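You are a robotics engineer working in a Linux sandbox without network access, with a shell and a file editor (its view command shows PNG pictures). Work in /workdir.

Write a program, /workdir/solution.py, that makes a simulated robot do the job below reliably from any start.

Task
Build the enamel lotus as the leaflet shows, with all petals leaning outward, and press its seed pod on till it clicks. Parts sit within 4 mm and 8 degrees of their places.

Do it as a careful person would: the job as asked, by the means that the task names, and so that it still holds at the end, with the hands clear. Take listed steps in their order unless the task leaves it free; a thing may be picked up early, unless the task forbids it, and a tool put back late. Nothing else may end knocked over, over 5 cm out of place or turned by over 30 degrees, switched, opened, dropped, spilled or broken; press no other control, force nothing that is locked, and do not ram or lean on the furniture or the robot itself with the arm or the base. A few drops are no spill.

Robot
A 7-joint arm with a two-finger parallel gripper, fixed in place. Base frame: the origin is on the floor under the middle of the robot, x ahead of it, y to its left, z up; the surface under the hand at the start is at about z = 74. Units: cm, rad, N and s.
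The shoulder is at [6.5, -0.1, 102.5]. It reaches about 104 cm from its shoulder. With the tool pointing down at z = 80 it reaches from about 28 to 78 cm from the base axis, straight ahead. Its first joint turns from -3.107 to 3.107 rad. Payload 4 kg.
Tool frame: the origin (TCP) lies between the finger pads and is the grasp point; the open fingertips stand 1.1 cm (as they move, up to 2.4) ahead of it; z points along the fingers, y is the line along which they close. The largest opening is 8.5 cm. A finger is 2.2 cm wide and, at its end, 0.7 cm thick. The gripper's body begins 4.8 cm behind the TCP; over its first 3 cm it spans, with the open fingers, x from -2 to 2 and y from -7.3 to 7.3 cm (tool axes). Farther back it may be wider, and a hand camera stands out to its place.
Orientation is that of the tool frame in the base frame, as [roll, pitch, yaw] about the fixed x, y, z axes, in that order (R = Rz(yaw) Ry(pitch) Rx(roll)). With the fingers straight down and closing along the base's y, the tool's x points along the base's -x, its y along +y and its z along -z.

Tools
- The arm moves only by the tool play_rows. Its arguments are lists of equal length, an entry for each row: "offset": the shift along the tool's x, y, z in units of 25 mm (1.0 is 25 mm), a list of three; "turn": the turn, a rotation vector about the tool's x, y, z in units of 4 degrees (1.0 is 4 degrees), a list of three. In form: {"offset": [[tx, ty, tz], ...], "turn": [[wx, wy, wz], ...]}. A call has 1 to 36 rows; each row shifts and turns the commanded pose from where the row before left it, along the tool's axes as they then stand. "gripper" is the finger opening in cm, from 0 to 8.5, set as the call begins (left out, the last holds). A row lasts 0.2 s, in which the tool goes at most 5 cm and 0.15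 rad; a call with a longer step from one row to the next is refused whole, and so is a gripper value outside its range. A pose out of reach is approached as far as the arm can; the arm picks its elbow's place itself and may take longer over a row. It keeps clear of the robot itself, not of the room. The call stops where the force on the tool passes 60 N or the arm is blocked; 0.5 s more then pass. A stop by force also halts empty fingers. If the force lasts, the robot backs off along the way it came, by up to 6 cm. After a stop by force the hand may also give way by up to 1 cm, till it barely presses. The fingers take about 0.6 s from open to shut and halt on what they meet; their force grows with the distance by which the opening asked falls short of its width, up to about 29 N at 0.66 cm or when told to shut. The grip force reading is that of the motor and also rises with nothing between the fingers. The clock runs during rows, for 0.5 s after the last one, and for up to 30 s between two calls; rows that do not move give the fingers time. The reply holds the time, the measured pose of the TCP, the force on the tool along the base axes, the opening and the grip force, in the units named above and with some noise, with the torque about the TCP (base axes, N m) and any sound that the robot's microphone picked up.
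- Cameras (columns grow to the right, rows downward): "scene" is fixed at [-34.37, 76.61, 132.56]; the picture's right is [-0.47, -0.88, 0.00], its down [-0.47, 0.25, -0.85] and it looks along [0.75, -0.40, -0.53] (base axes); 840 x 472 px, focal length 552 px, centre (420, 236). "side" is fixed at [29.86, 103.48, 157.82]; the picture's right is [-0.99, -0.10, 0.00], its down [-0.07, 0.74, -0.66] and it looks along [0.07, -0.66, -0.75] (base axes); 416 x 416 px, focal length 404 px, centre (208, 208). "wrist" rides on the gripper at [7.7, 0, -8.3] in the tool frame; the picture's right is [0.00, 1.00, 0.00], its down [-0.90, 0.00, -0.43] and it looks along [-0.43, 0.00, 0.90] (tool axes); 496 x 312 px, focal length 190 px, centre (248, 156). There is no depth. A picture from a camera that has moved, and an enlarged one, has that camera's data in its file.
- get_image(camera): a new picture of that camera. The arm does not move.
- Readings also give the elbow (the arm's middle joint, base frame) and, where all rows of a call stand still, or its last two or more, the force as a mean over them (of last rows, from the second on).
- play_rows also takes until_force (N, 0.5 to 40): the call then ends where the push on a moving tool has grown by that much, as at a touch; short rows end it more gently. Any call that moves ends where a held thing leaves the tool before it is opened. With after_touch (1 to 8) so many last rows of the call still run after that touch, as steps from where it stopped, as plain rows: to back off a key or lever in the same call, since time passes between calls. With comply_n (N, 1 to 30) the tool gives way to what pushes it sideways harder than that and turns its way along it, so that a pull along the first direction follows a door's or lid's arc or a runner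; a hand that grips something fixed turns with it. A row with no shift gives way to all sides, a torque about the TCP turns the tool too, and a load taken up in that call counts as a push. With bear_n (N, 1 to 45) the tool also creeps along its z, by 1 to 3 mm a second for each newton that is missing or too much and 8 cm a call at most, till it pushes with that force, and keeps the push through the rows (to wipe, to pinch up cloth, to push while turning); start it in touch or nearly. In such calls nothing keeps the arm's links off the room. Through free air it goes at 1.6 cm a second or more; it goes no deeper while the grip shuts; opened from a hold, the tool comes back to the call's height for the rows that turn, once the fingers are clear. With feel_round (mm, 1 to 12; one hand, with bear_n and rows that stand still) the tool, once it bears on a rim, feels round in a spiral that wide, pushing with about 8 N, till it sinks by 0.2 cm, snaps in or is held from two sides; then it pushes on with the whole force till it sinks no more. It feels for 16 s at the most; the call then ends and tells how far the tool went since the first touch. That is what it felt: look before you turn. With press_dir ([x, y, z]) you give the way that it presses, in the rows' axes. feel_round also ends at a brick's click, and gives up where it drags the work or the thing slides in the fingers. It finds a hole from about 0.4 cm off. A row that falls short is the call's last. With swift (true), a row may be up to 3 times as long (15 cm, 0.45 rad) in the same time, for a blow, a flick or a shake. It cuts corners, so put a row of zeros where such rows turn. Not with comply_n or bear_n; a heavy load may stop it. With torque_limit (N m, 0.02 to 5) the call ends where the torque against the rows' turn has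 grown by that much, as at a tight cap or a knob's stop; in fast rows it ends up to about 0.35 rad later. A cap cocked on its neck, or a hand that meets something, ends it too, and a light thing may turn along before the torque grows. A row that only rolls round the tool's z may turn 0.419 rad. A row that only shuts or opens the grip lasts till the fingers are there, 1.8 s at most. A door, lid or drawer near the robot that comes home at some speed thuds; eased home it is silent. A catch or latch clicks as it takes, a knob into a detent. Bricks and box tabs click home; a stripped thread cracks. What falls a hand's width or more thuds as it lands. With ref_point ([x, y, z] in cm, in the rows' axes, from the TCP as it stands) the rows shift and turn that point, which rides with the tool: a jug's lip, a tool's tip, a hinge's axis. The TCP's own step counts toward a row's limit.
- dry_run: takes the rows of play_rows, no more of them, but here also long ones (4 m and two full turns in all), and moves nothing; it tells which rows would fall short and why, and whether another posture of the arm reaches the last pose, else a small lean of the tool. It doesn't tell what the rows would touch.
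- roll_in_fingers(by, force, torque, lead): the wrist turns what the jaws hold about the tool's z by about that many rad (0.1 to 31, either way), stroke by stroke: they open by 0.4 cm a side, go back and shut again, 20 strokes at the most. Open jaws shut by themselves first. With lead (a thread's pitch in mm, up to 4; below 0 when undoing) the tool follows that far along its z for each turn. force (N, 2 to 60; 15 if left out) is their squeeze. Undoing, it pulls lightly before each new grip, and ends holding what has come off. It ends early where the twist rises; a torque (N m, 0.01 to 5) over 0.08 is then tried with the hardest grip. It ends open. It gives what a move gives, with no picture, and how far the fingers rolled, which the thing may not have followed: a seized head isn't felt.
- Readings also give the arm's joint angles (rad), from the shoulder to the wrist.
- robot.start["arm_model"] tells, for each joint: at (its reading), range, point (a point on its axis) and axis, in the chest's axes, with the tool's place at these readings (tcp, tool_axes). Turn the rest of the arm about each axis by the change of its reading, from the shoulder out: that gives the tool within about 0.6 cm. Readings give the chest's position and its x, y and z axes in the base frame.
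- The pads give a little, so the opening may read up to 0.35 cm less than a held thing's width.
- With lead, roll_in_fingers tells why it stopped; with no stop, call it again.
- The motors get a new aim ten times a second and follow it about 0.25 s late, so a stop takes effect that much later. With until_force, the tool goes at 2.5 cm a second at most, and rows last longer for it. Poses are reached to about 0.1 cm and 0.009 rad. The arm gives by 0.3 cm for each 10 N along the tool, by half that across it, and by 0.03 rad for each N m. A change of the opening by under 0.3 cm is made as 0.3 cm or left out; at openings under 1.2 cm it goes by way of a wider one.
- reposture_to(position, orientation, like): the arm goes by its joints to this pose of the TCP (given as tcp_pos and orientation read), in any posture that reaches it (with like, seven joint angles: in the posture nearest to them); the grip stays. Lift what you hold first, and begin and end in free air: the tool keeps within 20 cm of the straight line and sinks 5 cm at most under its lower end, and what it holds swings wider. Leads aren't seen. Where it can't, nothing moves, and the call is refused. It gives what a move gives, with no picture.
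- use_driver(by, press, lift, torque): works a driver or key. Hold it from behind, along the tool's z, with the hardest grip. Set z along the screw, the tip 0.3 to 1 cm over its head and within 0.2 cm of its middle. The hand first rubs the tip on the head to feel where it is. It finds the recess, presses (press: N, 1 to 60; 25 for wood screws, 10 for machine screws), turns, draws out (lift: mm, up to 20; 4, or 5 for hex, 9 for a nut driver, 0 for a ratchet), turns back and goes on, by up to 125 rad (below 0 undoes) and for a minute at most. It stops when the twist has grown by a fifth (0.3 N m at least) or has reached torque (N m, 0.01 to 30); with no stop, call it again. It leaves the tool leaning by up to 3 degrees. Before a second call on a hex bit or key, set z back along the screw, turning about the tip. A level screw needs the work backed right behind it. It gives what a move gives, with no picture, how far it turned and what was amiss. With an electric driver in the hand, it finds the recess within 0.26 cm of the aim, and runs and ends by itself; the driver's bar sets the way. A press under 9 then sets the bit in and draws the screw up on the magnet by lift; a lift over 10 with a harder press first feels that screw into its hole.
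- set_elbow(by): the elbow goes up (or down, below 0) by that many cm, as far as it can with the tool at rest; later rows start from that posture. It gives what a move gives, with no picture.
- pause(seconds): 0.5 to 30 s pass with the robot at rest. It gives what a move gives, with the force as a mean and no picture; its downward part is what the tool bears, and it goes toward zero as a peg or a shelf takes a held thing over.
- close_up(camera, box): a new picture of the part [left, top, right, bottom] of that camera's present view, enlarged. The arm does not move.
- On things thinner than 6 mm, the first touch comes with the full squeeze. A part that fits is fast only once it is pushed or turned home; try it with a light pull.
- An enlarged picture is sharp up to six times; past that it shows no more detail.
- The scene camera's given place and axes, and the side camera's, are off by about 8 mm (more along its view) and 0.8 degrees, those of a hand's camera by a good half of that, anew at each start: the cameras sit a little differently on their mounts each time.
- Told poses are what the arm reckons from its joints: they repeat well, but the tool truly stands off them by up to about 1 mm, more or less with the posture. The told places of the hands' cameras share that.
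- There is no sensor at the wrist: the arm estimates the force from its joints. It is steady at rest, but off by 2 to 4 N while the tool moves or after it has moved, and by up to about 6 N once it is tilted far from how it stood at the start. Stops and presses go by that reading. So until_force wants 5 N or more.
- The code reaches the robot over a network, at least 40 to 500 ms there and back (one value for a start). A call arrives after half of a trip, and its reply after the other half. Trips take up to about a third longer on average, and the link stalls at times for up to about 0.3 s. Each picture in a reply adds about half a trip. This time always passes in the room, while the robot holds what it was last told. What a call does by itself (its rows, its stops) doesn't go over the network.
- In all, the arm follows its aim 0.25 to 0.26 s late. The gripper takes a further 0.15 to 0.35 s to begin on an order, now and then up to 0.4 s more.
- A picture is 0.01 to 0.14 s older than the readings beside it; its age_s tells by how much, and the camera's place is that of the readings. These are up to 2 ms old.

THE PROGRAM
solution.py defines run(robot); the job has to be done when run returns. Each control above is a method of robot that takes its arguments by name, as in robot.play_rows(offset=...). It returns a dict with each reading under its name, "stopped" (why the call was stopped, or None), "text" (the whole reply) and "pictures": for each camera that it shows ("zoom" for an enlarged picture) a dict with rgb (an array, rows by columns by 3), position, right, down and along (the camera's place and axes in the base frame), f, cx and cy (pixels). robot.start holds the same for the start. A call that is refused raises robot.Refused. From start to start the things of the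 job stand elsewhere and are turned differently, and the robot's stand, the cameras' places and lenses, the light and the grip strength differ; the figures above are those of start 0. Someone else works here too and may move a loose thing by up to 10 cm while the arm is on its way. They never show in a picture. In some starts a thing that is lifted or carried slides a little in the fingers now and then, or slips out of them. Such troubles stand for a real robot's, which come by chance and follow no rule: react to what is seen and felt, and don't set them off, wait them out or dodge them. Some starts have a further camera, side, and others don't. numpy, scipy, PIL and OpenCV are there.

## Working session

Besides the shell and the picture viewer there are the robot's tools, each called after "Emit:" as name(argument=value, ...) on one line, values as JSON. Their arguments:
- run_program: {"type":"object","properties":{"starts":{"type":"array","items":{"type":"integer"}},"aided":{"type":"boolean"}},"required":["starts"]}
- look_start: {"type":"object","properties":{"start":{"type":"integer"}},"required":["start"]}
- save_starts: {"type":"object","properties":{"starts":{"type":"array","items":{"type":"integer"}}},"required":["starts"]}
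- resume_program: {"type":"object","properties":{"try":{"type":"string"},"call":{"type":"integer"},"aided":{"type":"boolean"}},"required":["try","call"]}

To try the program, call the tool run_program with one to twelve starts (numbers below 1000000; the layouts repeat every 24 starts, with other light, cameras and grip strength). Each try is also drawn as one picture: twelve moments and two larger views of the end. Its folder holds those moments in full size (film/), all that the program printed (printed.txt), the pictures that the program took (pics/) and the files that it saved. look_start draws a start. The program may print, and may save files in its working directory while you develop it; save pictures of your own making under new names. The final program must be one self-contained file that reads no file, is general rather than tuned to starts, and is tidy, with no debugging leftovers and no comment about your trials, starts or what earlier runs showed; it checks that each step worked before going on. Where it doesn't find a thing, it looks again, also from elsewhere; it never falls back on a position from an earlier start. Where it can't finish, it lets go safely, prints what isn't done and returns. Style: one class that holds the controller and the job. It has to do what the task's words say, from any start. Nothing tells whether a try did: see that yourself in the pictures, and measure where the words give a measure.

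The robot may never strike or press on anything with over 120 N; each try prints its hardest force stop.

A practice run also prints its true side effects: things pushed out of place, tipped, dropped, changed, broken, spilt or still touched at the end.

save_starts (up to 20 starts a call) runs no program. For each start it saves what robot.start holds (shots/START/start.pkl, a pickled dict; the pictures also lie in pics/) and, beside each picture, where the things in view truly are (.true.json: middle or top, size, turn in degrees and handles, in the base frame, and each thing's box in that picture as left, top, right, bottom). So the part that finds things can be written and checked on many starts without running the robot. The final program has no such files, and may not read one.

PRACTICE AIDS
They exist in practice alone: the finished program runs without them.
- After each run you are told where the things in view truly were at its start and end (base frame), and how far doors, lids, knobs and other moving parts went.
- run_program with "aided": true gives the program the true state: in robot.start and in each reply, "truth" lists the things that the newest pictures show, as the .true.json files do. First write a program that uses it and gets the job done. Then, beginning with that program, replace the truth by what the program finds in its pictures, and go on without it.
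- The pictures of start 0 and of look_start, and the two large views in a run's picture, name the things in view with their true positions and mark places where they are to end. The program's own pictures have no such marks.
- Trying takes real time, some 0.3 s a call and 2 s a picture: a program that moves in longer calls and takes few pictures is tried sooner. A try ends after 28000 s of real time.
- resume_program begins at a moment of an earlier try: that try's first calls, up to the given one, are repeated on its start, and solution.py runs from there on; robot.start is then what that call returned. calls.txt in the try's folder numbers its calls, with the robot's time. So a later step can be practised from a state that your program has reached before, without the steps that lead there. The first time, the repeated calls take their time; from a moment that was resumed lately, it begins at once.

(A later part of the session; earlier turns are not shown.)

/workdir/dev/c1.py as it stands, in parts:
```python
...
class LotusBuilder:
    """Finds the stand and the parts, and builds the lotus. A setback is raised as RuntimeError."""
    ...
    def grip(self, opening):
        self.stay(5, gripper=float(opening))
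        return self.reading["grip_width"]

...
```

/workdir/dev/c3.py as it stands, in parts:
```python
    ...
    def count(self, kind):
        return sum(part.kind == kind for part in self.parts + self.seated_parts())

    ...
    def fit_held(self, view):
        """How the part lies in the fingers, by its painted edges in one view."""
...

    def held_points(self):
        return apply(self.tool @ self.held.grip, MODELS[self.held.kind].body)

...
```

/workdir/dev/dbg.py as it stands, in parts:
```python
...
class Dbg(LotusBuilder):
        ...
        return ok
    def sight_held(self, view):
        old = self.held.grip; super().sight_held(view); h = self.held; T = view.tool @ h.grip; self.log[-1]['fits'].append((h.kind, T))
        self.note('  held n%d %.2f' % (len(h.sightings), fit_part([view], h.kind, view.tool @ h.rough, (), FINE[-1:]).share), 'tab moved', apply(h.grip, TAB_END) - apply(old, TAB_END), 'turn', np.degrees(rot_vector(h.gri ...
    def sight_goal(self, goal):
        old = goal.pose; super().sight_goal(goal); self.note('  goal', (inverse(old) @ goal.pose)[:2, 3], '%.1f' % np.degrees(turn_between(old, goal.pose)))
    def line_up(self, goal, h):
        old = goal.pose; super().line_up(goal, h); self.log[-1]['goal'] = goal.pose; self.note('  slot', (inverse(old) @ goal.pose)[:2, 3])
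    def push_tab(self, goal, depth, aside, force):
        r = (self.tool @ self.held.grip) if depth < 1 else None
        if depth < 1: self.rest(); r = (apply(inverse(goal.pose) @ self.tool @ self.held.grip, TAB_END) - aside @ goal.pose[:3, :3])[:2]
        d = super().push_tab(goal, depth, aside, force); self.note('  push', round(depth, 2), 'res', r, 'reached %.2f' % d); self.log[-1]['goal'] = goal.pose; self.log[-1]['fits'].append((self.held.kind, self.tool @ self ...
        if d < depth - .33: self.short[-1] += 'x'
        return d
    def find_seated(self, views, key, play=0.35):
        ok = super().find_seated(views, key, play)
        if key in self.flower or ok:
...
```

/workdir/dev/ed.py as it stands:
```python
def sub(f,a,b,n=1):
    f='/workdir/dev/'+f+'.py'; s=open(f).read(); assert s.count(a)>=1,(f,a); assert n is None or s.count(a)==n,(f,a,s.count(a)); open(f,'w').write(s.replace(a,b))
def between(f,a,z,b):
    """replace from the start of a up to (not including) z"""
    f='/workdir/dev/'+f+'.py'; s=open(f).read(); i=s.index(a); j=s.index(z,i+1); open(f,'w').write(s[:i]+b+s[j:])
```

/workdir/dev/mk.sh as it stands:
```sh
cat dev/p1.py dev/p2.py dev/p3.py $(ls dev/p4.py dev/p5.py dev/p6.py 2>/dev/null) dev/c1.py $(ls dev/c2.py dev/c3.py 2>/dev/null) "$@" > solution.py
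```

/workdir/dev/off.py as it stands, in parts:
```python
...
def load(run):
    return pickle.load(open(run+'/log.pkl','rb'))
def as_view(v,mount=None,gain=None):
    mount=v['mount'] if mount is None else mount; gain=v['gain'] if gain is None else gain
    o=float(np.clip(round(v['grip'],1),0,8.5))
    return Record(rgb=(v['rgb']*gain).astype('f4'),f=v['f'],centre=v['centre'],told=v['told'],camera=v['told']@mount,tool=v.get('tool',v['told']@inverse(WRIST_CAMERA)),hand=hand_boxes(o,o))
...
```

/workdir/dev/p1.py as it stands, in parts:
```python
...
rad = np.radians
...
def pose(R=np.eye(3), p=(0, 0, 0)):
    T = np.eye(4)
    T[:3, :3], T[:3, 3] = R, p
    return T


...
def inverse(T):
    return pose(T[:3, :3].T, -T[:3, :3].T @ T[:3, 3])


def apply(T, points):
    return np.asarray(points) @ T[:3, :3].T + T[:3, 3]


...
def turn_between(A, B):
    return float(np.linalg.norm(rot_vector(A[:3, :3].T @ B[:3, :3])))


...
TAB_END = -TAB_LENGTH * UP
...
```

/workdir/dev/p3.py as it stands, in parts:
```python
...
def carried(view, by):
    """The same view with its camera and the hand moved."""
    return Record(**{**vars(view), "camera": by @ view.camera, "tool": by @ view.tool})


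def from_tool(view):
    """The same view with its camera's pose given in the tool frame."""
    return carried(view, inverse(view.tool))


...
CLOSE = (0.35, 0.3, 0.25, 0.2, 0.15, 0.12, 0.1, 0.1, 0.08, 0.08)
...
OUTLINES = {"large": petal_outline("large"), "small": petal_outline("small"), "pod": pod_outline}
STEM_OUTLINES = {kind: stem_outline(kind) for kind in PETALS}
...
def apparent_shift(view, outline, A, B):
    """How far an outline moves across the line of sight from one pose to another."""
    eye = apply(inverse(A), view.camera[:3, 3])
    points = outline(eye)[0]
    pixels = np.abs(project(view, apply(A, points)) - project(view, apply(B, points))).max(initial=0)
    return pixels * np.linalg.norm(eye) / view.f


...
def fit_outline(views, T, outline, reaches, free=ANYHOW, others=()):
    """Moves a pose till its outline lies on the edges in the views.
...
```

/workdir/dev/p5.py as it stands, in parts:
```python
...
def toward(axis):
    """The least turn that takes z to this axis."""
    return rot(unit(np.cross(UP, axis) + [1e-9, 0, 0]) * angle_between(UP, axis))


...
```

```bash
cd /workdir && cat dev/p5.py; grep -h "held n" runs/022_start*/notes.txt | awk -F'turn ' '{print $2}' | tr -d '[]' | awk '{m=sqrt($1*$1+$2*$2+$3*$3); if(m>12)print int(m)}' | sort -n | tr '\n' ' '
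```

```text
# ---------------------------------------------------------------- finding the loose parts

YELLOW, RED, PINK, WHITE, GOLDEN = np.eye(5)
PAINT = {"large": (PINK, RED, YELLOW), "small": (WHITE, PINK, YELLOW)}


def paint_map(view):
    """How much each pixel looks like each of the four enamels, and like yellow enamel or brass."""
    r, g, b = np.moveaxis(cv2.GaussianBlur(view.rgb, (0, 0), 0.7) + 6, 2, 0)
    redness, yellowness, lit = (r - g) / r, (g - b) / r, ramp(r, 55, 85)
    red, golden = ramp(redness, 0.52, 0.66), ramp(yellowness, 0.36, 0.46)
    white = ramp(yellowness, 0.2, 0.13) * ramp(redness, 0.2, 0.12) * ramp(b, 105, 135)
    return lit[..., None] * np.dstack([golden * ramp(yellowness, 0.38, 0.5) * ramp(redness, 0.34, 0.26), red,
                                       ramp(redness - yellowness, 0.1, 0.22) * (1 - red), white, golden])


def directions(count):
    """Unit vectors spread evenly over the sphere."""
    z = (2 * np.arange(count) + 1) / count - 1
    return np.array([np.sqrt(1 - h * h) * level(2.39996 * k) + h * UP for k, h in enumerate(z)])


def toward(axis):
    """The least turn that takes z to this axis."""
    return rot(unit(np.cross(UP, axis) + [1e-9, 0, 0]) * angle_between(UP, axis))


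@lru_cache(maxsize=None)
def template(kind):
    """Points on a part with the weight of each enamel there, and the turns in which it is sought."""
    if kind == "pod":
        points = np.array([np.interp(z, *POD_PROFILE[1:-1].T) * 0.85 * level(a) + z * UP
                           for z in (0.1, 0.6, 2.6, 4.3) for a in rad(np.arange(0, 360, 45))])
        axes = [UP, -UP] + [level(a) + rise * UP for a in rad(np.arange(0, 360, 15)) for rise in (-0.25, 0.2)]
        return Record(anchor=2.55 * UP, points=points, weights=np.tile(GOLDEN / len(points), (len(points), 1)),
                      turns=np.array([toward(unit(axis)) for axis in axes]))
    m = PETALS[kind]
    rows = []
    for zone, colour in enumerate(PAINT[kind]):
        chosen = np.flatnonzero(m.zone == zone)[2::(4, 4, 3)[zone]]
        rows += [(p, colour * (0.45, 0.35, 0.2)[zone] / len(chosen))
                 for p in m.points[chosen] - (0.5, 0.25, 0.25)[zone] * m.out[chosen]]
    chosen = np.flatnonzero(m.zone == 0)[2::4]
    rows += [(p, PAINT[kind][0] * -0.25 / len(chosen)) for p in m.points[chosen] + 0.5 * m.out[chosen]]
    turns = [toward(normal) @ rot([0, 0, spin]) @ m.blade[:3, :3].T
             for normal in directions(110) for spin in rad(np.arange(0, 360, 15))]
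    points, weights = (np.array(column) for column in zip(*rows))
    return Record(anchor=m.heart, points=points, weights=weights, turns=np.array(turns))


def paint_scores(views, maps, kind, turns, anchor):
    """For each turn of a part about its anchor, how well its enamels agree with the views (to 1)."""
    t = template(kind)
    points = (t.points - t.anchor) @ turns.transpose(0, 2, 1) + anchor
    scores = [(sample(view, paint, points) * t.weights).sum((1, 2)) for view, paint in zip(views, maps)
              if in_sight(view, anchor[None])[0]]
    return np.mean(scores, axis=0) if scores else np.zeros(len(turns))


def likely_spots(view, paint, height):
    """The pixels of a view where a petal's heart or the pod may show, as (pixel, kinds)."""
    def scale_at(pixel):
        return view.f / np.linalg.norm(on_level(view, pixel, height) - view.camera[:3, 3])

    def blobs(mask):
        _, labels, stats, centres = cv2.connectedComponentsWithStats(mask.astype(np.uint8))
        return [(pixel, stats[k, cv2.CC_STAT_AREA] / scale_at(pixel) ** 2, labels == k)
                for k, pixel in enumerate(centres) if k and stats[k, cv2.CC_STAT_AREA] > 0.25 * scale_at(pixel) ** 2]

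    spots = []
    for pixel, area, mask in blobs(paint @ YELLOW > 0.5):
        beside = cv2.distanceTransform((~mask).astype(np.uint8), cv2.DIST_L2, 3) < 0.7 * scale_at(pixel) + 1
        painted = paint[beside].sum(0) / scale_at(pixel) ** 2
        kinds = [kind for kind in PETALS if painted @ PAINT[kind][1] > 0.15]
        spots += [(pixel, kinds)] if kinds and area < 8 else []
    size = int(scale_at(np.array(paint.shape[1::-1]) / 2)) | 1
    disc = cv2.getStructuringElement(cv2.MORPH_ELLIPSE, (size, size))
    solid = cv2.morphologyEx(cv2.medianBlur((paint @ GOLDEN > 0.5).astype(np.uint8), size), cv2.MORPH_OPEN, disc)
    return spots + [(pixel, ["pod"]) for pixel, area, _ in blobs(solid) if 5.5 < area < 25]


def body_points(parts):
    return np.vstack([apply(part.pose, MODELS[part.kind].body) for part in parts] + [np.zeros((0, 3))])


def on_seeds(views, T):
    """The pod's pose, spun and shifted across its axis onto the green seeds where a view shows them."""
    top = apply(T, SEEDS[0])
    view = max(views, key=lambda view: unit(view.camera[:3, 3] - top) @ T[:3, 2])
    if unit(view.camera[:3, 3] - top) @ T[:3, 2] < 0.35:
        return T
    cells, patch = level_cells(np.zeros(3), 2.4, 0.06), level_cells(np.zeros(3), 1.38, 0.06)
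    r, g, _ = np.moveaxis(sample(view, view.rgb, apply(T, cells + SEEDS[0])) + 6, 2, 0)
    green, on_top = ramp((g - r) / (g + r), 0, 0.15), np.linalg.norm(patch, axis=2) < 1.4
    best = (0.45, np.eye(4))
    for spin in rad(np.arange(0, 60, 3)):
        dots = cKDTree(SEEDS[:, :2]).query(patch @ rot([0, 0, spin])[:, :2])[0] < SEED_RADIUS
        kernel = dots / dots.sum() - (on_top & ~dots) / (on_top & ~dots).sum()
        score = cv2.filter2D(green, -1, kernel)
        if score.max() > best[0]:
            best = (score.max(), flat_pose(cells[np.unravel_index(score.argmax(), score.shape)], spin))
    return T @ best[1]


def fit_part(views, kind, T, others=(), reaches=COARSE + FINE[2:], free=ANYHOW):
    for stage in (reaches[:len(reaches) // 2], reaches[len(reaches) // 2:]):
        T, share = fit_outline(views, on_seeds(views, T) if kind == "pod" else T, OUTLINES[kind], stage, free, others)
    return Record(kind=kind, pose=T, share=share, came_to=None)


def match_part(views, maps, kind, anchors, others):
    """The part of this kind that best fits the views with its anchor at one of these places."""
    t = template(kind)
    scores = np.array([paint_scores(views, maps, kind, t.turns, anchor) for anchor in anchors])
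    least = max(0.3, 0.75 * scores.max())
    best = Record(kind=kind, share=0.0)
    for _ in range(8):
        a, k = np.unravel_index(scores.argmax(), scores.shape)
        if scores[a, k] < least or best.share > 0.8:
            break
        part = fit_part(views, kind, pose(t.turns[k], anchors[a] - t.turns[k] @ t.anchor), others)
        if paint_scores(views, maps, kind, part.pose[None, :3, :3], apply(part.pose, t.anchor))[0] > 0.3:
            best = max(best, part, key=lambda candidate: candidate.share)
        scores[:, (t.turns * t.turns[k]).sum((1, 2)) > 1 + 2 * np.cos(0.55)] = 0
    return best


def find_parts(views, heights, wanted, known=()):
    """The parts that the views show at these heights and at places that are `wanted`.

    Also gives the places where something like a part shows but none fits.
    """
    maps = [paint_map(view) for view in views]
    parts, doubts = [], []
    spots = [(view, *spot) for view, paint in zip(views, maps) for spot in likely_spots(view, paint, heights[0])]
    for _ in range(2):
        doubts = []
        for view, pixel, kinds in spots:
            ray = np.array([on_level(view, pixel, height) for height in heights])
            ball = directions(20)[:, None] * (1.5 if kinds == ["pod"] else 0.35)
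            yellow = sum(sample(other, paint @ YELLOW, ray + ball).sum(0) for other, paint in zip(views, maps))
            anchors = ray[np.argsort(-yellow)[:2]]
            way = unit(ray[0] - view.camera[:3, 3])
            misses = [np.linalg.norm(np.cross(apply(part.pose, template(part.kind).anchor) - ray[0], way))
                      for part in [*parts, *known]]
            if wanted(anchors[0]) and min(misses, default=9) > 1.2:
                others = body_points([*parts, *known])
                part = max((match_part(views, maps, kind, anchors, others) for kind in kinds), key=lambda p: p.share)
                if part.share > 0.5 and not any(same_part(part, other) for other in [*parts, *known]):
                    parts.append(part)
                elif part.share <= 0.5:
                    doubts.append(anchors[0])
    return [fit_part(views, part.kind, part.pose, body_points([p for p in [*parts, *known] if p is not part]), FINE)
            for part in parts], doubts


def middle(part):
    return apply(part.pose, MODELS[part.kind].middle)


def alike(a, b, shift, turn):
    """Whether two poses of a part agree within a shift and a turn. The pod's spin doesn't count."""
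    turned = angle_between(a.pose[:3, 2], b.pose[:3, 2]) if a.kind == "pod" else turn_between(a.pose, b.pose)
    return np.linalg.norm(middle(a) - middle(b)) < shift and turned < turn


def same_part(a, b):
    """Whether two finds take up the same room."""
    return np.mean(cKDTree(body_points([a])).query(body_points([b]))[0] < 0.35) > 0.3
12 17 59 59 60 60 
```

```bash
cd /workdir && export OMP_NUM_THREADS=1 && python3 - <<'E'
exec(open('dev/ed.py').read())
sub('p5','for spin in rad(np.arange(0, 60, 3)):','for spin in rad(np.arange(-30, 30, 3)):')
between('c3','    def sight_held(','    def held_points(','''    def sight_held(self, view):
        """Measures how the part lies in the fingers. A petal's tab is fitted to earlier views as well."""
        held, rough, view = self.held, self.fit_held(view), from_tool(view)
        held.rough = rough
        if held.kind == "pod":  # Its spin doesn't count.
            R = held.grip[:3, :3]
            held.grip = pose(R @ toward(rough[:3, 2] @ R), rough[:3, 3])
            return
        held.sightings = [(v, then) for v, then in held.sightings if turn_between(then, rough) < 0.25][:3]
        held.sightings.append((view, rough))
        views = [carried(v, rough @ inverse(then)) if apparent_shift(v, OUTLINES[held.kind], rough, then) > 0.06 else v
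                 for v, then in held.sightings]
        held.grip = fit_outline(views, rough, STEM_OUTLINES[held.kind], CLOSE)[0]

''')
E
cat > dev/t24.py <<'E'
exec(open('dev/off.py').read())
D=pickle.load(open('dev/ins_022.pkl','rb'))
b=LotusBuilder.__new__(LotusBuilder)
for d in D[:3]:
    h=b.held=d['held']; h.sightings=[]
    for r in d['views']:
        if r['push']: continue
        v=as_view(r); b.sight_held(v); print(d['run'],r['i'],len(h.sightings),apply(h.grip,TAB_END)-apply(inverse(v.tool)@r['fits'][-1][1],TAB_END))
L=load('runs/022_start12'); s=[s for s in L['states'] if s['v']==266][-1]; h=b.held=s['held']; h.sightings=[]
for i in (266,267,268):
    g=h.grip; b.sight_held(as_view(L['views'][i])); print(turn_between(g,h.grip),h.grip[:3,3]-g[:3,3])
E
python3 dev/t24.py && sh dev/mk.sh dev/dbg.py; df -h /workdir | tail -1
```

```text
022_start1 21 1 [-0. -0.  0.]
022_start1 22 2 [ 0.01 -0.01 -0.  ]
022_start1 24 3 [-0. -0.  0.]
022_start1 25 4 [-0.  0.  0.]
022_start1 30 1 [-0.  0.  0.]
022_start1 31 2 [-0.  0.  0.]
022_start1 33 3 [-0.  0. -0.]
022_start1 34 4 [ 0.01  0.01 -0.03]
022_start1 39 1 [ 0. -0. -0.]
022_start1 40 2 [-0.    0.01 -0.01]
022_start1 42 3 [-0.    0.   -0.01]
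022_start1 43 4 [-0.   -0.    0.01]
0.0 [ 0.02 -0.06 -0.13]
0.06180381814766404 [-0.05 -0.    0.5 ]
0.0 [ 0.01  0.   -0.02]
/dev/vda        252G  6.5G   75G   8% /
```

Emit:
run_program(starts=[14,24,31,32,35,36,37,39,40,41,42,43], aided=true)

```text
start 14: the program ran to its end; ended at 3089 s after 1469 calls; force stops 0; side effects: none; picture: runs/025_start14/film.png
truly, at the start (base frame, cm): lotus stand middle [44.9, 25.5, 78.5], turned -45.0 degrees; large petal middle [40.0, 58.0, 75.0], turned -125.0 degrees; large petal middle [10.0, 60.0, 74.7], turned 177.0 degrees; large petal middle [26.4, 38.4, 74.4], turned -6.0 degrees; large petal middle [15.8, 47.2, 74.3], turned -39.0 degrees; large petal middle [24.2, 66.5, 75.2], turned -46.0 degrees; small petal middle [69.4, 27.8, 75.0], turned -84.0 degrees; small petal middle [69.7, -2.9, 75.2], turned 4.0 degrees; small petal middle [84.1, 13.7, 75.3], turned -163.0 degrees; small petal middle [75.8, 21.7, 75.4], turned -37.0 degrees; small petal middle [57.5, 6.5, 74.5], turned -61.0 degrees; seed pod middle [71.4, -10.9, 75.5], turned -133.0 degrees; large petal board middle [27.2, 56.9, 75.2], turned -45.0 degrees
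truly, at the end (base frame, cm): lotus stand middle [44.9, 25.5, 78.5], turned -45.0 degrees; large petal middle [51.9, 26.5, 83.7], turned 9.0 degrees; large petal middle [46.0, 32.5, 83.7], turned 81.0 degrees; large petal middle [38.5, 28.7, 83.7], turned 153.0 degrees; large petal middle [48.1, 19.1, 83.7], turned -63.0 degrees; large petal middle [39.8, 20.4, 83.7], turned -135.0 degrees; small petal middle [47.7, 28.2, 84.4], turned 45.0 degrees; small petal middle [48.4, 23.7, 84.4], turned -27.0 degrees; small petal middle [44.3, 21.6, 84.4], turned -99.0 degrees; small petal middle [43.1, 28.9, 84.4], turned 117.0 degrees; small petal middle [41.0, 24.8, 84.4], turned -171.0 degrees; seed pod middle [44.9, 25.5, 84.1], turned -96.0 degrees; small petal board middle [71.8, 12.4, 75.2], turned -45.0 degrees
Setback: the fingers did not close on the large petal.
Setback: the arm was stopped on its way.
Setback: the hand did not get where it was sent.
The lotus is built and its pod has clicked.
e e lS lS lS e ! ? e lTc e lS ? e lTc e lR lS i sT e sTc e ? e sTc e ! e i sT e ! e i sS sT e sT e sS sTc e sT e sR sS sTc e sTc e sTc e sT e sT e sR sS 0 DRAG e sT e sR sS i pE pS i flower 11 real 3015

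start 24: the program ran to its end; ended at 4278 s after 2472 calls; force stops 0; side effects: lt outer4 is still touched; picture: runs/025_start24/film.png
truly, at the start (base frame, cm): lotus stand middle [38.8, 32.6, 78.5], turned 101.0 degrees; large petal middle [11.4, 58.5, 74.8], turned -51.0 degrees; large petal middle [33.6, 54.7, 75.2], turned 83.0 degrees; large petal middle [24.3, 48.7, 76.0], turned 20.0 degrees; large petal middle [21.9, 68.0, 75.0], turned -135.0 degrees; large petal middle [27.6, 73.0, 74.5], turned -126.0 degrees; small petal middle [60.0, 13.7, 79.1], turned 46.0 degrees; small petal middle [55.2, 11.5, 75.8], turned 15.0 degrees; small petal middle [64.3, 1.0, 74.7], turned 89.0 degrees; small petal middle [59.5, 7.9, 75.6], turned 11.0 degrees; small petal middle [87.0, 9.1, 74.5], turned -133.0 degrees; seed pod middle [73.4, 21.4, 76.4], turned -140.0 degrees
truly, at the end (base frame, cm): lotus stand middle [38.8, 33.2, 78.5], turned 108.0 degrees; large petal middle [38.8, 40.4, 83.7], turned 90.0 degrees; large petal middle [32.0, 35.5, 83.7], turned 162.0 degrees; large petal middle [45.6, 35.5, 83.7], turned 18.0 degrees; large petal middle [34.6, 27.5, 83.7], turned -126.0 degrees; large petal middle [42.7, 27.2, 93.8], turned -54.0 degrees; small petal middle [41.1, 36.4, 84.4], turned 54.0 degrees; small petal middle [35.1, 32.1, 84.4], turned -162.0 degrees; small petal middle [38.7, 29.3, 84.4], turned -90.0 degrees; small petal middle [42.5, 32.0, 84.4], turned -18.0 degrees; small petal middle [36.5, 36.4, 84.4], turned 126.0 degrees; seed pod middle [38.8, 33.2, 84.1], turned 176.0 degrees; small petal board middle [71.3, 13.1, 75.2], turned -44.0 degrees; large petal board middle [26.4, 56.7, 75.2],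 turned -60.0 degrees; lotus leaflet middle [75.5, 48.3, 87.3], turned -54.0 degrees
Setback: the tab does not find its slot.
Setback: the tab does not find its slot.
Setback: the tab does not find its slot.
Setback: the tab does not find its slot.
Setback: the tab does not find its slot.
Setback: the tab does not find its slot.
Setback: the tab does not find its slot.
Setback: the tab does not find its slot.
Setback: the tab does not find its slot.
Setback: the tab does not find its slot.
Traceback (most recent call last):
  File "solution.py", line 2183, in run
    try: b.build()
         ~~~~~~~^^
  File "solution.py", line 2069, in build
    raise RuntimeError("repeated attempts brought no progress")
RuntimeError: repeated attempts brought no progress

e e lS lTc e lS lTc e lS lTc e lS lTc e lS i sS sR sS sT e sR sS sTc e sR sS sTc e sR sS i pE ? e pE pS i lSxxxxxxxx ! lRxxxxx lSxxxxxxxx ! lSxxxxxxxx ! lT e lR lSxxxxxxxx ! lSxxxxxxxx ! lT e lR lSxxxxxxxx ! lSxxxxxxxx ! lT e lR lSxxxxxxxx ! lT e lR lSxxxxxxxx ! lSxxxxxxxx ! flower 9 real 3943

start 31: the program ran to its end; ended at 3095 s after 1623 calls; force stops 0; side effects: none; picture: runs/025_start31/film.png
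truly, at the start (base frame, cm): lotus stand middle [35.6, 36.3, 78.5], turned -104.0 degrees; large petal middle [26.2, 70.9, 74.7], turned 14.0 degrees; large petal middle [33.6, 58.3, 75.0], turned 102.0 degrees; large petal middle [20.2, 55.3, 75.2], turned -10.0 degrees; large petal middle [8.7, 63.8, 74.8], turned -170.0 degrees; large petal middle [4.6, 54.2, 74.4], turned -46.0 degrees; small petal middle [61.9, -6.3, 74.5], turned -158.0 degrees; small petal middle [60.2, 0.8, 75.4], turned 153.0 degrees; small petal middle [70.6, 23.0, 75.3], turned 164.0 degrees; small petal middle [61.3, 26.8, 75.0], turned -105.0 degrees; small petal middle [70.0, 4.2, 75.3], turned 139.0 degrees; seed pod middle [76.3, 12.3, 76.4], turned 149.0 degrees; small petal board middle [64.7, 12.4, 75.2], turned -45.0 degrees
truly, at the end (base frame, cm): lotus stand middle [35.7, 36.3, 78.5], turned -104.0 degrees; large petal middle [28.8, 38.1, 83.7], turned 166.0 degrees; large petal middle [42.3, 38.9, 83.7], turned 22.0 degrees; large petal middle [40.3, 30.8, 83.7], turned -50.0 degrees; large petal middle [35.2, 43.4, 83.7], turned 94.0 degrees; large petal middle [31.8, 30.2, 83.7], turned -122.0 degrees; small petal middle [39.5, 35.3, 84.4], turned -14.0 degrees; small petal middle [32.0, 34.8, 84.4], turned -158.0 degrees; small petal middle [33.1, 39.3, 84.4], turned 130.0 degrees; small petal middle [37.8, 39.6, 84.4], turned 58.0 degrees; small petal middle [35.9, 32.4, 84.4], turned -86.0 degrees; seed pod middle [35.7, 36.3, 84.1], turned -24.0 degrees; lotus leaflet middle [68.8, 50.6, 87.3], turned -52.0 degrees; small petal board middle [64.7, 12.4, 75.2], turned -45.0 degrees
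Setback: the fingers did not close on the large petal.
The lotus is built and its pod has clicked.
e e lS lS lS lTc e lS e ! lR lS i sS 0 sSxxxx sR sS sTc e sT e sR sS 0 DRAG e 0 DRAG e sR sS i pT e 0 DRAG e 0 DRAG e 0 DRAG e 0 DRAG e e e 0 DRAG e e e 0 DRAG e 0 DRAG e ? e 0 DRAG e 0 DRAG e 0 DRAG e 0 DRAG e 0 DRAG e e e e e e 0 DRAG e 0 DRAG e 0 DRAG e 0 DRAG e e e 0 DRAG e 0 DRAG e 0 DRAG e pE pS i flower 11 real 3017

start 32: the program ran to its end; ended at 2282 s after 1192 calls; force stops 0; side effects: none; picture: runs/025_start32/film.png
truly, at the start (base frame, cm): lotus stand middle [47.2, 14.1, 78.5], turned 94.0 degrees; large petal middle [71.1, 47.5, 75.2], turned 91.0 degrees; large petal middle [61.2, 33.8, 75.0], turned 85.0 degrees; large petal middle [59.6, 52.7, 76.5], turned -32.0 degrees; large petal middle [45.8, 44.2, 74.7], turned -159.0 degrees; large petal middle [46.3, 33.3, 74.4], turned 98.0 degrees; small petal middle [68.4, -33.8, 74.6], turned 44.0 degrees; small petal middle [68.4, -21.4, 75.4], turned -94.0 degrees; small petal middle [72.0, -16.8, 74.6], turned 117.0 degrees; small petal middle [63.7, -12.8, 76.1], turned 14.0 degrees; small petal middle [46.4, -31.4, 75.1], turned 114.0 degrees; seed pod middle [52.1, -22.4, 76.4], turned 115.0 degrees; small petal board middle [58.2, -19.0, 75.2], turned -96.0 degrees
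truly, at the end (base frame, cm): lotus stand middle [47.2, 14.1, 78.5], turned 94.0 degrees; large petal middle [49.8, 7.5, 83.7], turned -68.0 degrees; large petal middle [41.1, 17.9, 83.7], turned 148.0 degrees; large petal middle [54.3, 14.5, 83.7], turned 4.0 degrees; large petal middle [48.9, 21.0, 83.7], turned 76.0 degrees; large petal middle [41.7, 9.5, 83.7], turned -140.0 degrees; small petal middle [50.2, 16.6, 84.4], turned 40.0 degrees; small petal middle [50.5, 12.0, 84.4], turned -32.0 degrees; small petal middle [43.2, 13.8, 84.4], turned -176.0 degrees; small petal middle [45.7, 17.7, 84.4], turned 112.0 degrees; small petal middle [46.2, 10.3, 84.4], turned -104.0 degrees; seed pod middle [47.2, 14.1, 84.1], turned 64.0 degrees; small petal board middle [58.1, -19.0, 75.2], turned -96.0 degrees; lotus leaflet middle [86.3, 11.7, 87.3], turned -85.0 degrees
Setback: the fingers did not close on the large petal.
Setback: the arm was stopped on its way.
Setback: the arm was stopped on its way.
Setback: the fingers did not close on the small petal.
The lotus is built and its pod has clicked.
e e lS lS lS e ! lT e lS ! e i lTc e lS i sS sR sS sTc e sT e sR sS sTc e sRxx sS 0 DRAG e sTc e sT e ! e i e ! sTc e sRx sS i pE pS i flower 11 real 2424

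start 35: the program ran to its end; ended at 2021 s after 1013 calls; force stops 0; side effects: none; picture: runs/025_start35/film.png
truly, at the start (base frame, cm): lotus stand middle [41.9, 43.5, 78.5], turned -104.0 degrees; large petal middle [8.4, 68.0, 75.2], turned -58.0 degrees; large petal middle [20.7, 74.9, 75.2], turned -47.0 degrees; large petal middle [21.0, 44.2, 74.3], turned -138.0 degrees; large petal middle [24.6, 59.6, 75.2], turned -123.0 degrees; large petal middle [32.1, 67.5, 75.0], turned -108.0 degrees; small petal middle [63.1, 34.0, 75.3], turned -77.0 degrees; small petal middle [57.8, 6.7, 74.5], turned 145.0 degrees; small petal middle [67.8, 14.1, 75.4], turned 146.0 degrees; small petal middle [73.3, 8.7, 74.7], turned 180.0 degrees; small petal middle [69.0, 29.7, 75.4], turned 179.0 degrees; seed pod middle [73.7, 24.2, 76.4], turned 166.0 degrees; lotus leaflet middle [63.4, 58.4, 87.3], turned -49.0 degrees; small petal board middle [65.2, 19.6, 75.2], turned -45.0 degrees
truly, at the end (base frame, cm): lotus stand middle [41.9, 43.5, 78.5], turned -104.0 degrees; large petal middle [38.2, 37.5, 83.7], turned -122.0 degrees; large petal middle [46.5, 38.0, 83.7], turned -50.0 degrees; large petal middle [48.6, 46.2, 83.7], turned 22.0 degrees; large petal middle [41.5, 50.7, 83.7], turned 94.0 degrees; large petal middle [35.0, 45.3, 83.7], turned 166.0 degrees; small petal middle [38.3, 42.1, 84.4], turned -158.0 degrees; small petal middle [42.2, 39.6, 84.4], turned -86.0 degrees; small petal middle [44.0, 46.8, 84.4], turned 58.0 degrees; small petal middle [45.7, 42.5, 84.4], turned -14.0 degrees; small petal middle [39.4, 46.6, 84.4], turned 130.0 degrees; seed pod middle [41.9, 43.5, 84.1], turned 157.0 degrees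; lotus leaflet middle [63.4, 58.4, 87.3], turned -49.0 degrees; small petal board middle [65.2, 19.6, 75.2], turned -45.0 degrees
Setback: the arm was stopped on its way.
The lotus is built and its pod has clicked.
e e lS lS lS lSxxx lTc e lS i sS sR sS ! e 0 DRAG e sR sS 0 DRAG e sR sS 0 DRAG e sTc e sTc e sTc e sR sS i pE pS i flower 11 real 2113

start 36: the program ran to its end; ended at 2054 s after 932 calls; force stops 0; side effects: none; picture: runs/025_start36/film.png
truly, at the start (base frame, cm): lotus stand middle [46.8, 32.4, 78.5], turned 21.0 degrees; large petal middle [16.3, 56.7, 75.5], turned 178.0 degrees; large petal middle [24.4, 70.6, 75.0], turned -142.0 degrees; large petal middle [34.4, 66.4, 74.9], turned 54.0 degrees; large petal middle [11.5, 68.7, 74.6], turned 25.0 degrees; large petal middle [30.3, 53.8, 75.2], turned -36.0 degrees; small petal middle [56.4, 16.7, 79.1], turned 43.0 degrees; small petal middle [70.1, 20.5, 75.4], turned -44.0 degrees; small petal middle [67.6, 13.0, 75.5], turned -7.0 degrees; small petal middle [64.6, 29.6, 75.2], turned -80.0 degrees; small petal middle [74.6, 23.9, 75.4], turned 4.0 degrees; seed pod middle [74.9, 10.1, 76.4], turned 120.0 degrees; large petal board middle [21.8, 59.9, 75.2], turned -32.0 degrees
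truly, at the end (base frame, cm): lotus stand middle [46.8, 32.4, 78.5], turned 21.0 degrees; large petal middle [40.8, 36.2, 83.7], turned 147.0 degrees; large petal middle [49.4, 25.7, 83.7], turned -69.0 degrees; large petal middle [48.6, 39.3, 83.7], turned 75.0 degrees; large petal middle [41.3, 27.8, 83.7], turned -141.0 degrees; large petal middle [53.9, 32.8, 83.7], turned 3.0 degrees; small petal middle [49.8, 34.8, 84.4], turned 39.0 degrees; small petal middle [50.1, 30.2, 84.4], turned -33.0 degrees; small petal middle [42.9, 32.1, 84.4], turned -177.0 degrees; small petal middle [45.8, 28.6, 84.4], turned -105.0 degrees; small petal middle [45.4, 36.0, 84.4], turned 111.0 degrees; seed pod middle [46.8, 32.4, 84.1], turned 3.0 degrees; small petal board middle [67.7, 15.4, 75.2], turned -47.0 degrees
The lotus is built and its pod has clicked.
e e lS lS lS lTc e lS lTc e lR lS i sS sS sT e sR sS sTc e sR sS 0 DRAG e sR sS i pT e pE pS i flower 11 real 2152

start 37: the program ran to its end; ended at 2476 s after 1331 calls; force stops 0; side effects: none; picture: runs/025_start37/film.png
truly, at the start (base frame, cm): lotus stand middle [39.6, 41.1, 78.5], turned -104.0 degrees; large petal middle [6.6, 61.3, 75.1], turned -46.0 degrees; large petal middle [24.2, 53.8, 75.2], turned -32.0 degrees; large petal middle [20.7, 70.7, 75.3], turned 165.0 degrees; large petal middle [33.4, 57.3, 75.1], turned -68.0 degrees; large petal middle [28.4, 75.4, 74.4], turned -85.0 degrees; small petal middle [65.5, 33.4, 75.3], turned -47.0 degrees; small petal middle [74.1, 23.6, 75.4], turned 2.0 degrees; small petal middle [65.4, 0.5, 74.5], turned -52.0 degrees; small petal middle [48.7, 20.3, 75.3], turned 94.0 degrees; small petal middle [78.5, 19.5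, 75.3], turned -176.0 degrees; seed pod middle [68.7, 13.3, 76.4], turned 147.0 degrees
truly, at the end (base frame, cm): lotus stand middle [39.5, 41.1, 78.5], turned -104.0 degrees; large petal middle [39.0, 48.2, 83.7], turned 94.0 degrees; large petal middle [46.1, 43.8, 83.7], turned 22.0 degrees; large petal middle [44.1, 35.6, 83.7], turned -50.0 degrees; large petal middle [32.6, 42.8, 83.7], turned 166.0 degrees; large petal middle [35.7, 35.1, 83.7], turned -122.0 degrees; small petal middle [35.9, 39.7, 84.4], turned -158.0 degrees; small petal middle [43.3, 40.1, 84.4], turned -14.0 degrees; small petal middle [41.6, 44.4, 84.4], turned 58.0 degrees; small petal middle [37.0, 44.1, 84.4], turned 130.0 degrees; small petal middle [39.7, 37.2, 84.4], turned -86.0 degrees; seed pod middle [39.5, 41.1, 84.1], turned 141.0 degrees; small petal board middle [64.6, 20.0, 75.2], turned -45.0 degrees; lotus leaflet middle [56.8, 66.8, 87.3], turned -39.0 degrees
The lotus is built and its pod has clicked.
e e lSx lS 0 lTc e lS lTc e lS lTc e lR lS i sRx sS sR sS sTc e sT e sR sS sTc e sT e sT e sR sS sTc e sT e sR sS i pE pS i flower 11 real 2474

start 39: the program ran to its end; ended at 1515 s after 790 calls; force stops 0; side effects: none; picture: runs/025_start39/film.png
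truly, at the start (base frame, cm): lotus stand middle [29.8, 38.3, 78.5], turned 151.0 degrees; large petal middle [5.3, 58.9, 74.7], turned -76.0 degrees; large petal middle [16.9, 59.7, 76.1], turned -135.0 degrees; large petal middle [16.4, 51.2, 76.2], turned 56.0 degrees; large petal middle [34.8, 63.5, 75.0], turned 117.0 degrees; large petal middle [19.1, 79.4, 75.0], turned -112.0 degrees; small petal middle [60.9, 6.5, 75.8], turned 48.0 degrees; small petal middle [79.1, 19.1, 75.3], turned 141.0 degrees; small petal middle [61.7, 34.2, 75.3], turned -143.0 degrees; small petal middle [68.4, 30.9, 75.4], turned 56.0 degrees; small petal middle [50.0, 15.1, 74.8], turned -5.0 degrees; seed pod middle [66.5, 24.5, 76.4], turned 114.0 degrees; small petal board middle [63.0, 20.5, 75.2], turned -46.0 degrees
truly, at the end (base frame, cm): lotus stand middle [29.8, 38.3, 78.5], turned 151.0 degrees; large petal middle [36.9, 37.0, 83.7], turned -11.0 degrees; large petal middle [33.3, 44.5, 83.7], turned 61.0 degrees; large petal middle [23.4, 35.2, 83.7], turned -155.0 degrees; large petal middle [30.7, 31.2, 83.7], turned -83.0 degrees; large petal middle [25.0, 43.5, 83.7], turned 133.0 degrees; small petal middle [26.0, 39.0, 84.4], turned 169.0 degrees; small petal middle [29.4, 42.2, 84.4], turned 97.0 degrees; small petal middle [32.5, 35.4, 84.4], turned -47.0 degrees; small petal middle [33.4, 40.0, 84.4], turned 25.0 degrees; small petal middle [28.0, 34.9, 84.4], turned -119.0 degrees; seed pod middle [29.8, 38.3, 84.1], turned -179.0 degrees; small petal board middle [63.0, 20.5, 75.2], turned -46.0 degrees
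Setback: the fingers did not close on the small petal.
Setback: the fingers did not close on the small petal.
The lotus is built and its pod has clicked.
e e lS lSxx lS lS lS i e ! sS sS sR sS sR sS sTc e e ! sR sS i pE pS i flower 11 real 1685

start 40: the program ran to its end; ended at 1654 s after 829 calls; force stops 0; side effects: lt outer4 on the floor; picture: runs/025_start40/film.png
truly, at the start (base frame, cm): lotus stand middle [37.2, 35.6, 78.5], turned -50.0 degrees; large petal middle [13.7, 58.2, 76.6], turned -82.0 degrees; large petal middle [23.4, 55.1, 75.2], turned 165.0 degrees; large petal middle [33.2, 61.5, 75.2], turned -55.0 degrees; large petal middle [27.5, 74.6, 74.7], turned -27.0 degrees; large petal middle [17.3, 47.8, 74.7], turned -72.0 degrees; small petal middle [71.5, 30.5, 74.6], turned 172.0 degrees; small petal middle [48.9, 19.3, 75.8], turned -35.0 degrees; small petal middle [68.2, 14.8, 75.4], turned -170.0 degrees; small petal middle [61.7, 3.5, 75.1], turned 18.0 degrees; small petal middle [63.7, 25.0, 76.1], turned 41.0 degrees; seed pod middle [75.9, 20.4, 76.4], turned -67.0 degrees; small petal board middle [64.4, 18.7, 75.2], turned -41.0 degrees
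truly, at the end (base frame, cm): lotus stand middle [37.2, 35.6, 78.5], turned -50.0 degrees; large petal middle [44.3, 36.1, 83.7], turned 4.0 degrees; large petal middle [40.0, 18.1, 74.9], turned 32.0 degrees; large petal middle [31.1, 39.4, 83.7], turned 148.0 degrees; large petal middle [21.2, 83.5, 74.3], turned -19.0 degrees; large petal middle [40.0, -14.1, 0.9], turned 86.0 degrees; small petal middle [71.5, 30.5, 74.6], turned 172.0 degrees; small petal middle [48.9, 19.3, 75.8], turned -35.0 degrees; small petal middle [68.2, 14.8, 75.4], turned -170.0 degrees; small petal middle [61.7, 3.5, 75.1], turned 18.0 degrees; small petal middle [63.7, 25.0, 76.1], turned 41.0 degrees; seed pod middle [75.9, 20.4, 76.4], turned -67.0 degrees; large petal board middle [21.4, 62.2, 75.2], turned -41.0 degrees; lotus leaflet middle [58.7, 64.4, 87.3], turned -34.0 degrees; puzzle board middle [27.4, 87.5, 54.0], turned -45.0 degrees
Setback: the arm was stopped on its way.
Setback: the hand did not get where it was sent.
Setback: the arm was stopped on its way.
Traceback (most recent call last):
  File "solution.py", line 2183, in run
    try: b.build()
         ~~~~~~~^^
  File "solution.py", line 2069, in build
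    raise RuntimeError("repeated attempts brought no progress")
RuntimeError: repeated attempts brought no progress

e e lS lS ! e i lTc e ! e i 0 DRAG e 0 DRAG e 0 DRAG e 0 DRAG e 0 0 DRAG e 0 DRAG e lTc e lTc e ! e i 0 DRAG e 0 DRAG e 0 DRAG e 0 DRAG e 0 DRAG e 0 DRAG e 0 DRAG e 0 DRAG e 0 DRAG e 0 DRAG e 0 DRAG e 0 DRAG e 0 DRAG e 0 DRAG e 0 DRAG e 0 DRAG e flower 2 real 1722

start 41: the program ran to its end; ended at 2002 s after 1040 calls; force stops 0; side effects: none; picture: runs/025_start41/film.png
truly, at the start (base frame, cm): lotus stand middle [53.7, 8.2, 78.5], turned 45.0 degrees; large petal middle [49.1, 55.2, 75.2], turned -107.0 degrees; large petal middle [44.0, 31.9, 74.4], turned 26.0 degrees; large petal middle [60.6, 33.9, 75.0], turned -91.0 degrees; large petal middle [61.2, 54.8, 75.2], turned -161.0 degrees; large petal middle [58.9, 48.3, 75.6], turned 123.0 degrees; small petal middle [64.8, -6.1, 75.3], turned 161.0 degrees; small petal middle [63.5, -17.3, 75.4], turned -53.0 degrees; small petal middle [54.5, -33.0, 74.5], turned -168.0 degrees; small petal middle [64.9, -27.8, 75.3], turned 31.0 degrees; small petal middle [51.3, -30.3, 74.6], turned 143.0 degrees; seed pod middle [40.2, -26.7, 75.8], turned 132.0 degrees; small petal board middle [54.5, -17.0, 75.2], turned -90.0 degrees
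truly, at the end (base frame, cm): lotus stand middle [53.8, 8.3, 78.5], turned 45.0 degrees; large petal middle [50.5, 1.9, 83.7], turned -117.0 degrees; large petal middle [52.6, 15.3, 83.7], turned 99.0 degrees; large petal middle [60.1, 11.6, 83.7], turned 27.0 degrees; large petal middle [46.7, 9.3, 83.7], turned 171.0 degrees; large petal middle [58.8, 3.2, 83.7], turned -45.0 degrees; small petal middle [57.6, 7.7, 84.4], turned -9.0 degrees; small petal middle [50.3, 6.4, 84.4], turned -153.0 degrees; small petal middle [51.0, 11.0, 84.4], turned 135.0 degrees; small petal middle [55.5, 11.8, 84.4], turned 63.0 degrees; small petal middle [54.4, 4.4, 84.4], turned -81.0 degrees; seed pod middle [53.8, 8.3, 84.1], turned -152.0 degrees; small petal board middle [54.5, -17.0, 75.2], turned -90.0 degrees; lotus leaflet middle [86.2, 14.3, 87.3], turned -87.0 degrees
The lotus is built and its pod has clicked.
e e lS lS lTc e lS ? e lTc e lS lTc e lS i sR sS sR sS sT e sR sS sTc e sT e sR sS 0 DRAG e sR sS i pE pS i flower 11 real 2115

start 42: the program ran to its end; ended at 1784 s after 1019 calls; force stops 0; side effects: none; picture: runs/025_start42/film.png
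truly, at the start (base frame, cm): lotus stand middle [32.4, 27.1, 78.5], turned 0.0 degrees; large petal middle [33.0, 60.8, 74.4], turned 132.0 degrees; large petal middle [5.5, 60.1, 76.0], turned 73.0 degrees; large petal middle [13.4, 47.3, 76.4], turned 62.0 degrees; large petal middle [11.9, 64.5, 76.6], turned 44.0 degrees; large petal middle [20.6, 60.8, 75.3], turned -119.0 degrees; small petal middle [49.9, 16.8, 79.1], turned 45.0 degrees; small petal middle [62.9, -1.5, 74.6], turned 69.0 degrees; small petal middle [67.2, 21.1, 75.4], turned 14.0 degrees; small petal middle [44.5, 18.3, 74.6], turned 18.0 degrees; small petal middle [53.9, 6.2, 76.0], turned 53.0 degrees; seed pod middle [67.8, 14.4, 76.4], turned 38.0 degrees; small petal board middle [61.2, 15.9, 75.2], turned -45.0 degrees
truly, at the end (base frame, cm): lotus stand middle [32.4, 27.1, 78.5], turned 0.0 degrees; large petal middle [32.4, 20.0, 83.7], turned -90.0 degrees; large petal middle [39.2, 24.9, 83.7], turned -18.0 degrees; large petal middle [28.2, 32.9, 83.7], turned 126.0 degrees; large petal middle [25.6, 24.9, 83.7], turned -162.0 degrees; large petal middle [36.6, 32.9, 83.7], turned 54.0 degrees; small petal middle [32.4, 31.0, 84.4], turned 90.0 degrees; small petal middle [30.1, 23.9, 84.4], turned -126.0 degrees; small petal middle [28.7, 28.3, 84.4], turned 162.0 degrees; small petal middle [36.1, 28.4, 84.4], turned 18.0 degrees; small petal middle [34.7, 24.0, 84.4], turned -54.0 degrees; seed pod middle [32.4, 27.1, 84.1], turned 99.0 degrees; small petal board middle [61.2, 15.9, 75.2], turned -45.0 degrees
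Setback: the fingers did not close on the large petal.
Setback: the fingers did not close on the large petal.
Setback: the fingers did not close on the small petal.
Setback: the fingers did not close on the small petal.
The lotus is built and its pod has clicked.
e e lS lS lSxxx e ! e ! lS ? e lTc e lS i sS sS sR sS sTc e sR sS e ! 0 DRAG e 0 0 0 0 0 e ! 0 DRAG e sR sSx i pE pS i flower 11 real 1962

start 43: the program ran to its end; ended at 1950 s after 1018 calls; force stops 0; side effects: none; picture: runs/025_start43/film.png
truly, at the start (base frame, cm): lotus stand middle [48.2, 19.2, 78.5], turned -45.0 degrees; large petal middle [19.7, 59.3, 75.0], turned 20.0 degrees; large petal middle [43.6, 49.6, 75.2], turned 55.0 degrees; large petal middle [36.4, 40.6, 74.7], turned -67.0 degrees; large petal middle [33.4, 64.4, 75.2], turned -29.0 degrees; large petal middle [36.1, 57.8, 75.2], turned 141.0 degrees; small petal middle [76.1, 15.6, 76.0], turned -67.0 degrees; small petal middle [74.3, 22.8, 75.4], turned -44.0 degrees; small petal middle [60.5, 7.3, 76.3], turned 57.0 degrees; small petal middle [76.1, 2.3, 76.1], turned 53.0 degrees; small petal middle [69.9, -5.0, 74.5], turned -56.0 degrees; seed pod middle [88.4, 7.9, 76.3], turned -15.0 degrees; small petal board middle [74.7, 10.5, 75.2], turned -37.0 degrees
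truly, at the end (base frame, cm): lotus stand middle [48.5, 19.2, 78.5], turned -48.0 degrees; large petal middle [51.4, 12.6, 83.7], turned -66.0 degrees; large petal middle [50.0, 26.1, 83.7], turned 78.0 degrees; large petal middle [42.4, 22.8, 83.7], turned 150.0 degrees; large petal middle [55.6, 19.9, 83.7], turned 6.0 degrees; large petal middle [43.2, 14.4, 83.7], turned -138.0 degrees; small petal middle [46.9, 22.7, 84.4], turned 114.0 degrees; small petal middle [51.9, 17.2, 84.4], turned -30.0 degrees; small petal middle [51.5, 21.7, 84.4], turned 42.0 degrees; small petal middle [47.7, 15.3, 84.4], turned -102.0 degrees; small petal middle [44.6, 18.8, 84.4], turned -174.0 degrees; seed pod middle [48.5, 19.2, 84.1], turned 144.0 degrees; small petal board middle [74.7, 10.5, 75.2], turned -37.0 degrees
Setback: the fingers did not close on the large petal.
The lotus is built and its pod has clicked.
e e lS lS lS lS e ! lTc e lS i sS sR sS sT e sT e sTc e sR sS sT e sR sS sT e sR sS i 0 DRAG e pT e pE pS i flower 11 real 2123
```

```bash
cd /workdir; n=$(grep -n "press_on" runs/025_start24/notes.txt | head -1 | cut -d: -f1); sed -n "$((n-6)),$((n+50))p" runs/025_start24/notes.txt | cut -c1-200 | sed 's/stopped in row/row/; s/the force on the tool changed by as much as was asked; th//'
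```

```text
2024 v189   play {'until_force': 8} stop: None F [1.0, 0.2, 1.0] w 4.11 z 79.32
2027 v189   play {'gripper': 0.0} stop: None F [1.1, 0.7, 1.9] w 3.15 z 79.32
2032 v190   held n0 0.65 tab moved [ 0.12  0.02 -0.19] turn [0. 0. 0.] vs rough [0. 0. 0.]
2032 v190   route 2 edge 15 top 104 clear -0.2
2038 v191   held n0 0.78 tab moved [-0.04  0.01  0.06] turn [0. 0. 0.] vs rough [0. 0. 0.]
2038 v192   goal [0. 0.] 0.0
2041 v192 press_on pod stand ('pod', 0) [38.85 32.61 81.84] [ 0.   0.  56.5] tilt 0
2045 v193   held n0 0.65 tab moved [ 0.05 -0.   -0.04] turn [0. 0. 0.] vs rough [0. 0. 0.]
2049 v194   held n0 0.66 tab moved [-0.02  0.    0.03] turn [0. 0. 0.] vs rough [0. 0. 0.]
2049 v194   slot [0. 0.]
2053 v194   play {'until_force': 6} stop: row 4:  F [1.7, -1.0, 0.5] w 3.15 z 88.44
2063 v194   play {'bear_n': 25, 'feel_round': 5} stop: row 3: it sank and bears again, or is held from two sides; the c F [1.3, 0.1, 0.7] w 3.15 z 87.07 the tool went since the first touch:
2067 v194   OFF False [-0.03  0.6  -1.39] 0.020 [ 0.75  0.53 -0.04  1.68  0.01  0.92  0.2 ] []
2070 v195   seated ('pod', 0) True 0.68 [-0.05  0.56  0.16] [ -1.2   1.4 -15.8]
2094 v198   seated ('large', 0) False 0.13 [-0.42 -0.1  -0.01] [2.6 5.7 4.2]
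2094 v198   seated ('large', 1) False 0.12 [ 0.08  0.39 -0.29] [ 2.4 -4.5 -0.2]
2094 v198   seated ('large', 2) True 0.84 [ 0.25 -0.03  0.02] [-0.2  0.1  6.5]
2094 v198   seated ('large', 3) True 0.82 [-0.47  0.11 -0.06] [ 0.  -0.1  6.4]
2094 v198   seated ('large', 4) False 0.31 [ 0.36 -0.51  0.39] [-15.   -7.7  -6.1]
2094 v198   seated ('small', 0) False 0.21 [-0.    0.18  0.4 ] [ 4.8 -1.6  3.4]
2094 v198   seated ('small', 1) True 0.70 [ 0.55  0.04 -0.01] [-0.2  0.4  6.8]
2094 v198   seated ('small', 2) True 0.74 [-0.13 -0.34 -0.02] [0.1 1.  7.3]
2094 v198   seated ('small', 3) False 0.20 [-0.8   0.36  0.55] [ 5.8 15.3 -0.9]
2094 v198   seated ('small', 4) False 0.22 [ 0.27 -0.55  0.33] [-3.4 -4.5  8.9]
2094 v198   seated ('pod', 0) True 0.73 [0.01 0.71 0.06] [  0.7   0.9 -15.6]
2094 v198   seated ('large', 3) True 0.78 [-0.47  0.1  -0.05] [-0.1 -0.1  6.3]
2094 v198   seated ('large', 1) True 0.76 [0.63 0.17 0.  ] [ 0.4 -0.1  1.1]
2094 v198 inspect_flower l0.83 l0.77 flower 9
2094 v198 plan large [43.19 27.21 84.21] -> stand shut 5.3 worth 0.74 -0.76 tilt 12 grip [1.95 0.   4.38] [-180.   10. -180.]
2114 v199  renew True [ 0.02 -0.02  0.  ] 0.4
2114 v199  replan large [43.21 27.18 84.21] -> stand shut 5.3 worth 0.74 -0.76 tilt 12 grip [1.95 0.   4.38] [180.  10. 180.]
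2118 v199   play {'until_force': 8} stop: None F [2.7, 0.4, 0.9] w 6.25 z 85.61
2120 v199   play {'gripper': 0.0} stop: None F [2.8, 1.0, 0.2] w 5.14 z 85.66
2125 v200   held n1 0.96 tab moved [-0.13  0.   -0.  ] turn [ 0.3 -2.3  0.6] vs rough [-0.21 -0.01  0.07]
2125 v200   route 1 edge 12 top 96 clear 0.9
2129 v201   held n2 0.93 tab moved [-0. -0. -0.] turn [ 0.  -0.1  0. ] vs rough [-0.2  -0.02  0.06]
2129 v202   seated ('large', 1) False 0.00 [0. 0. 0.] [0. 0. 0.]
2129 v202   seated ('large', 2) False 0.00 [0. 0. 0.] [0. 0. 0.]
2129 v202   seated ('large', 3) True 0.88 [-0.48 -0.33  0.01] [0.7 0.5 1.4]
2129 v202   goal [0. 0.] 0.0
2131 v202 insert large stand ('large', 4) [41.5  28.85 81.84] [  0.    0.  -54.8] tilt 12
2136 v203   held n3 0.92 tab moved [-0. -0.  0.] turn [ 0.   0.  -0.1] vs rough [-0.19 -0.04  0.04]
2139 v204   held n4 0.93 tab moved [-0.    0.01  0.01] turn [-0.3  0.1 -0.3] vs rough [-0.18 -0.02  0.06]
2139 v204   slot [0. 0.]
2145 v204   play {'until_force': 6} stop: row 8:  F [2.0, 0.9, -1.5] w 5.22 z 86.95
2146 v205   push 0.8 res [0.04 0.03] reached 0.05
2151 v206   held n4 0.90 tab moved [ 0.21  0.03 -0.07] turn [-0.5  2.4 -0.3] vs rough [-0.2  -0.01  0.08]
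2154 v207   held n4 0.88 tab moved [-0.05  0.    0.02] turn [-0.2 -0.6 -0.4] vs rough [-0.2  -0.01  0.08]
2154 v207   slot [0. 0.]
2160 v207   play {'until_force': 6} stop: row 9:  F [3.2, 0.6, -0.7] w 5.22 z 86.93
2162 v208   push 0.8 res [-0. -0.] reached -0.08
2166 v209   held n4 0.90 tab moved [ 0.44 -0.   -0.2 ] turn [0.6 5.3 0.9] vs rough [-0.17 -0.    0.09]
2170 v210   held n4 0.91 tab moved [-0.02  0.    0.02] turn [-0. -0.  0.] vs rough [-0.13  0.    0.07]
2170 v210   slot [0. 0.]
2175 v210   play {'until_force': 6} stop: row 8:  F [2.3, 0.6, 0.7] w 5.22 z 87.07
2177 v211   push 0.8 res [-0.07 -0.02] reached 0.01
2181 v212   held n4 0.91 tab moved [ 0.18 -0.   -0.09] turn [0.  2.5 0. ] vs rough [-0.02  0.01  0.01]
```

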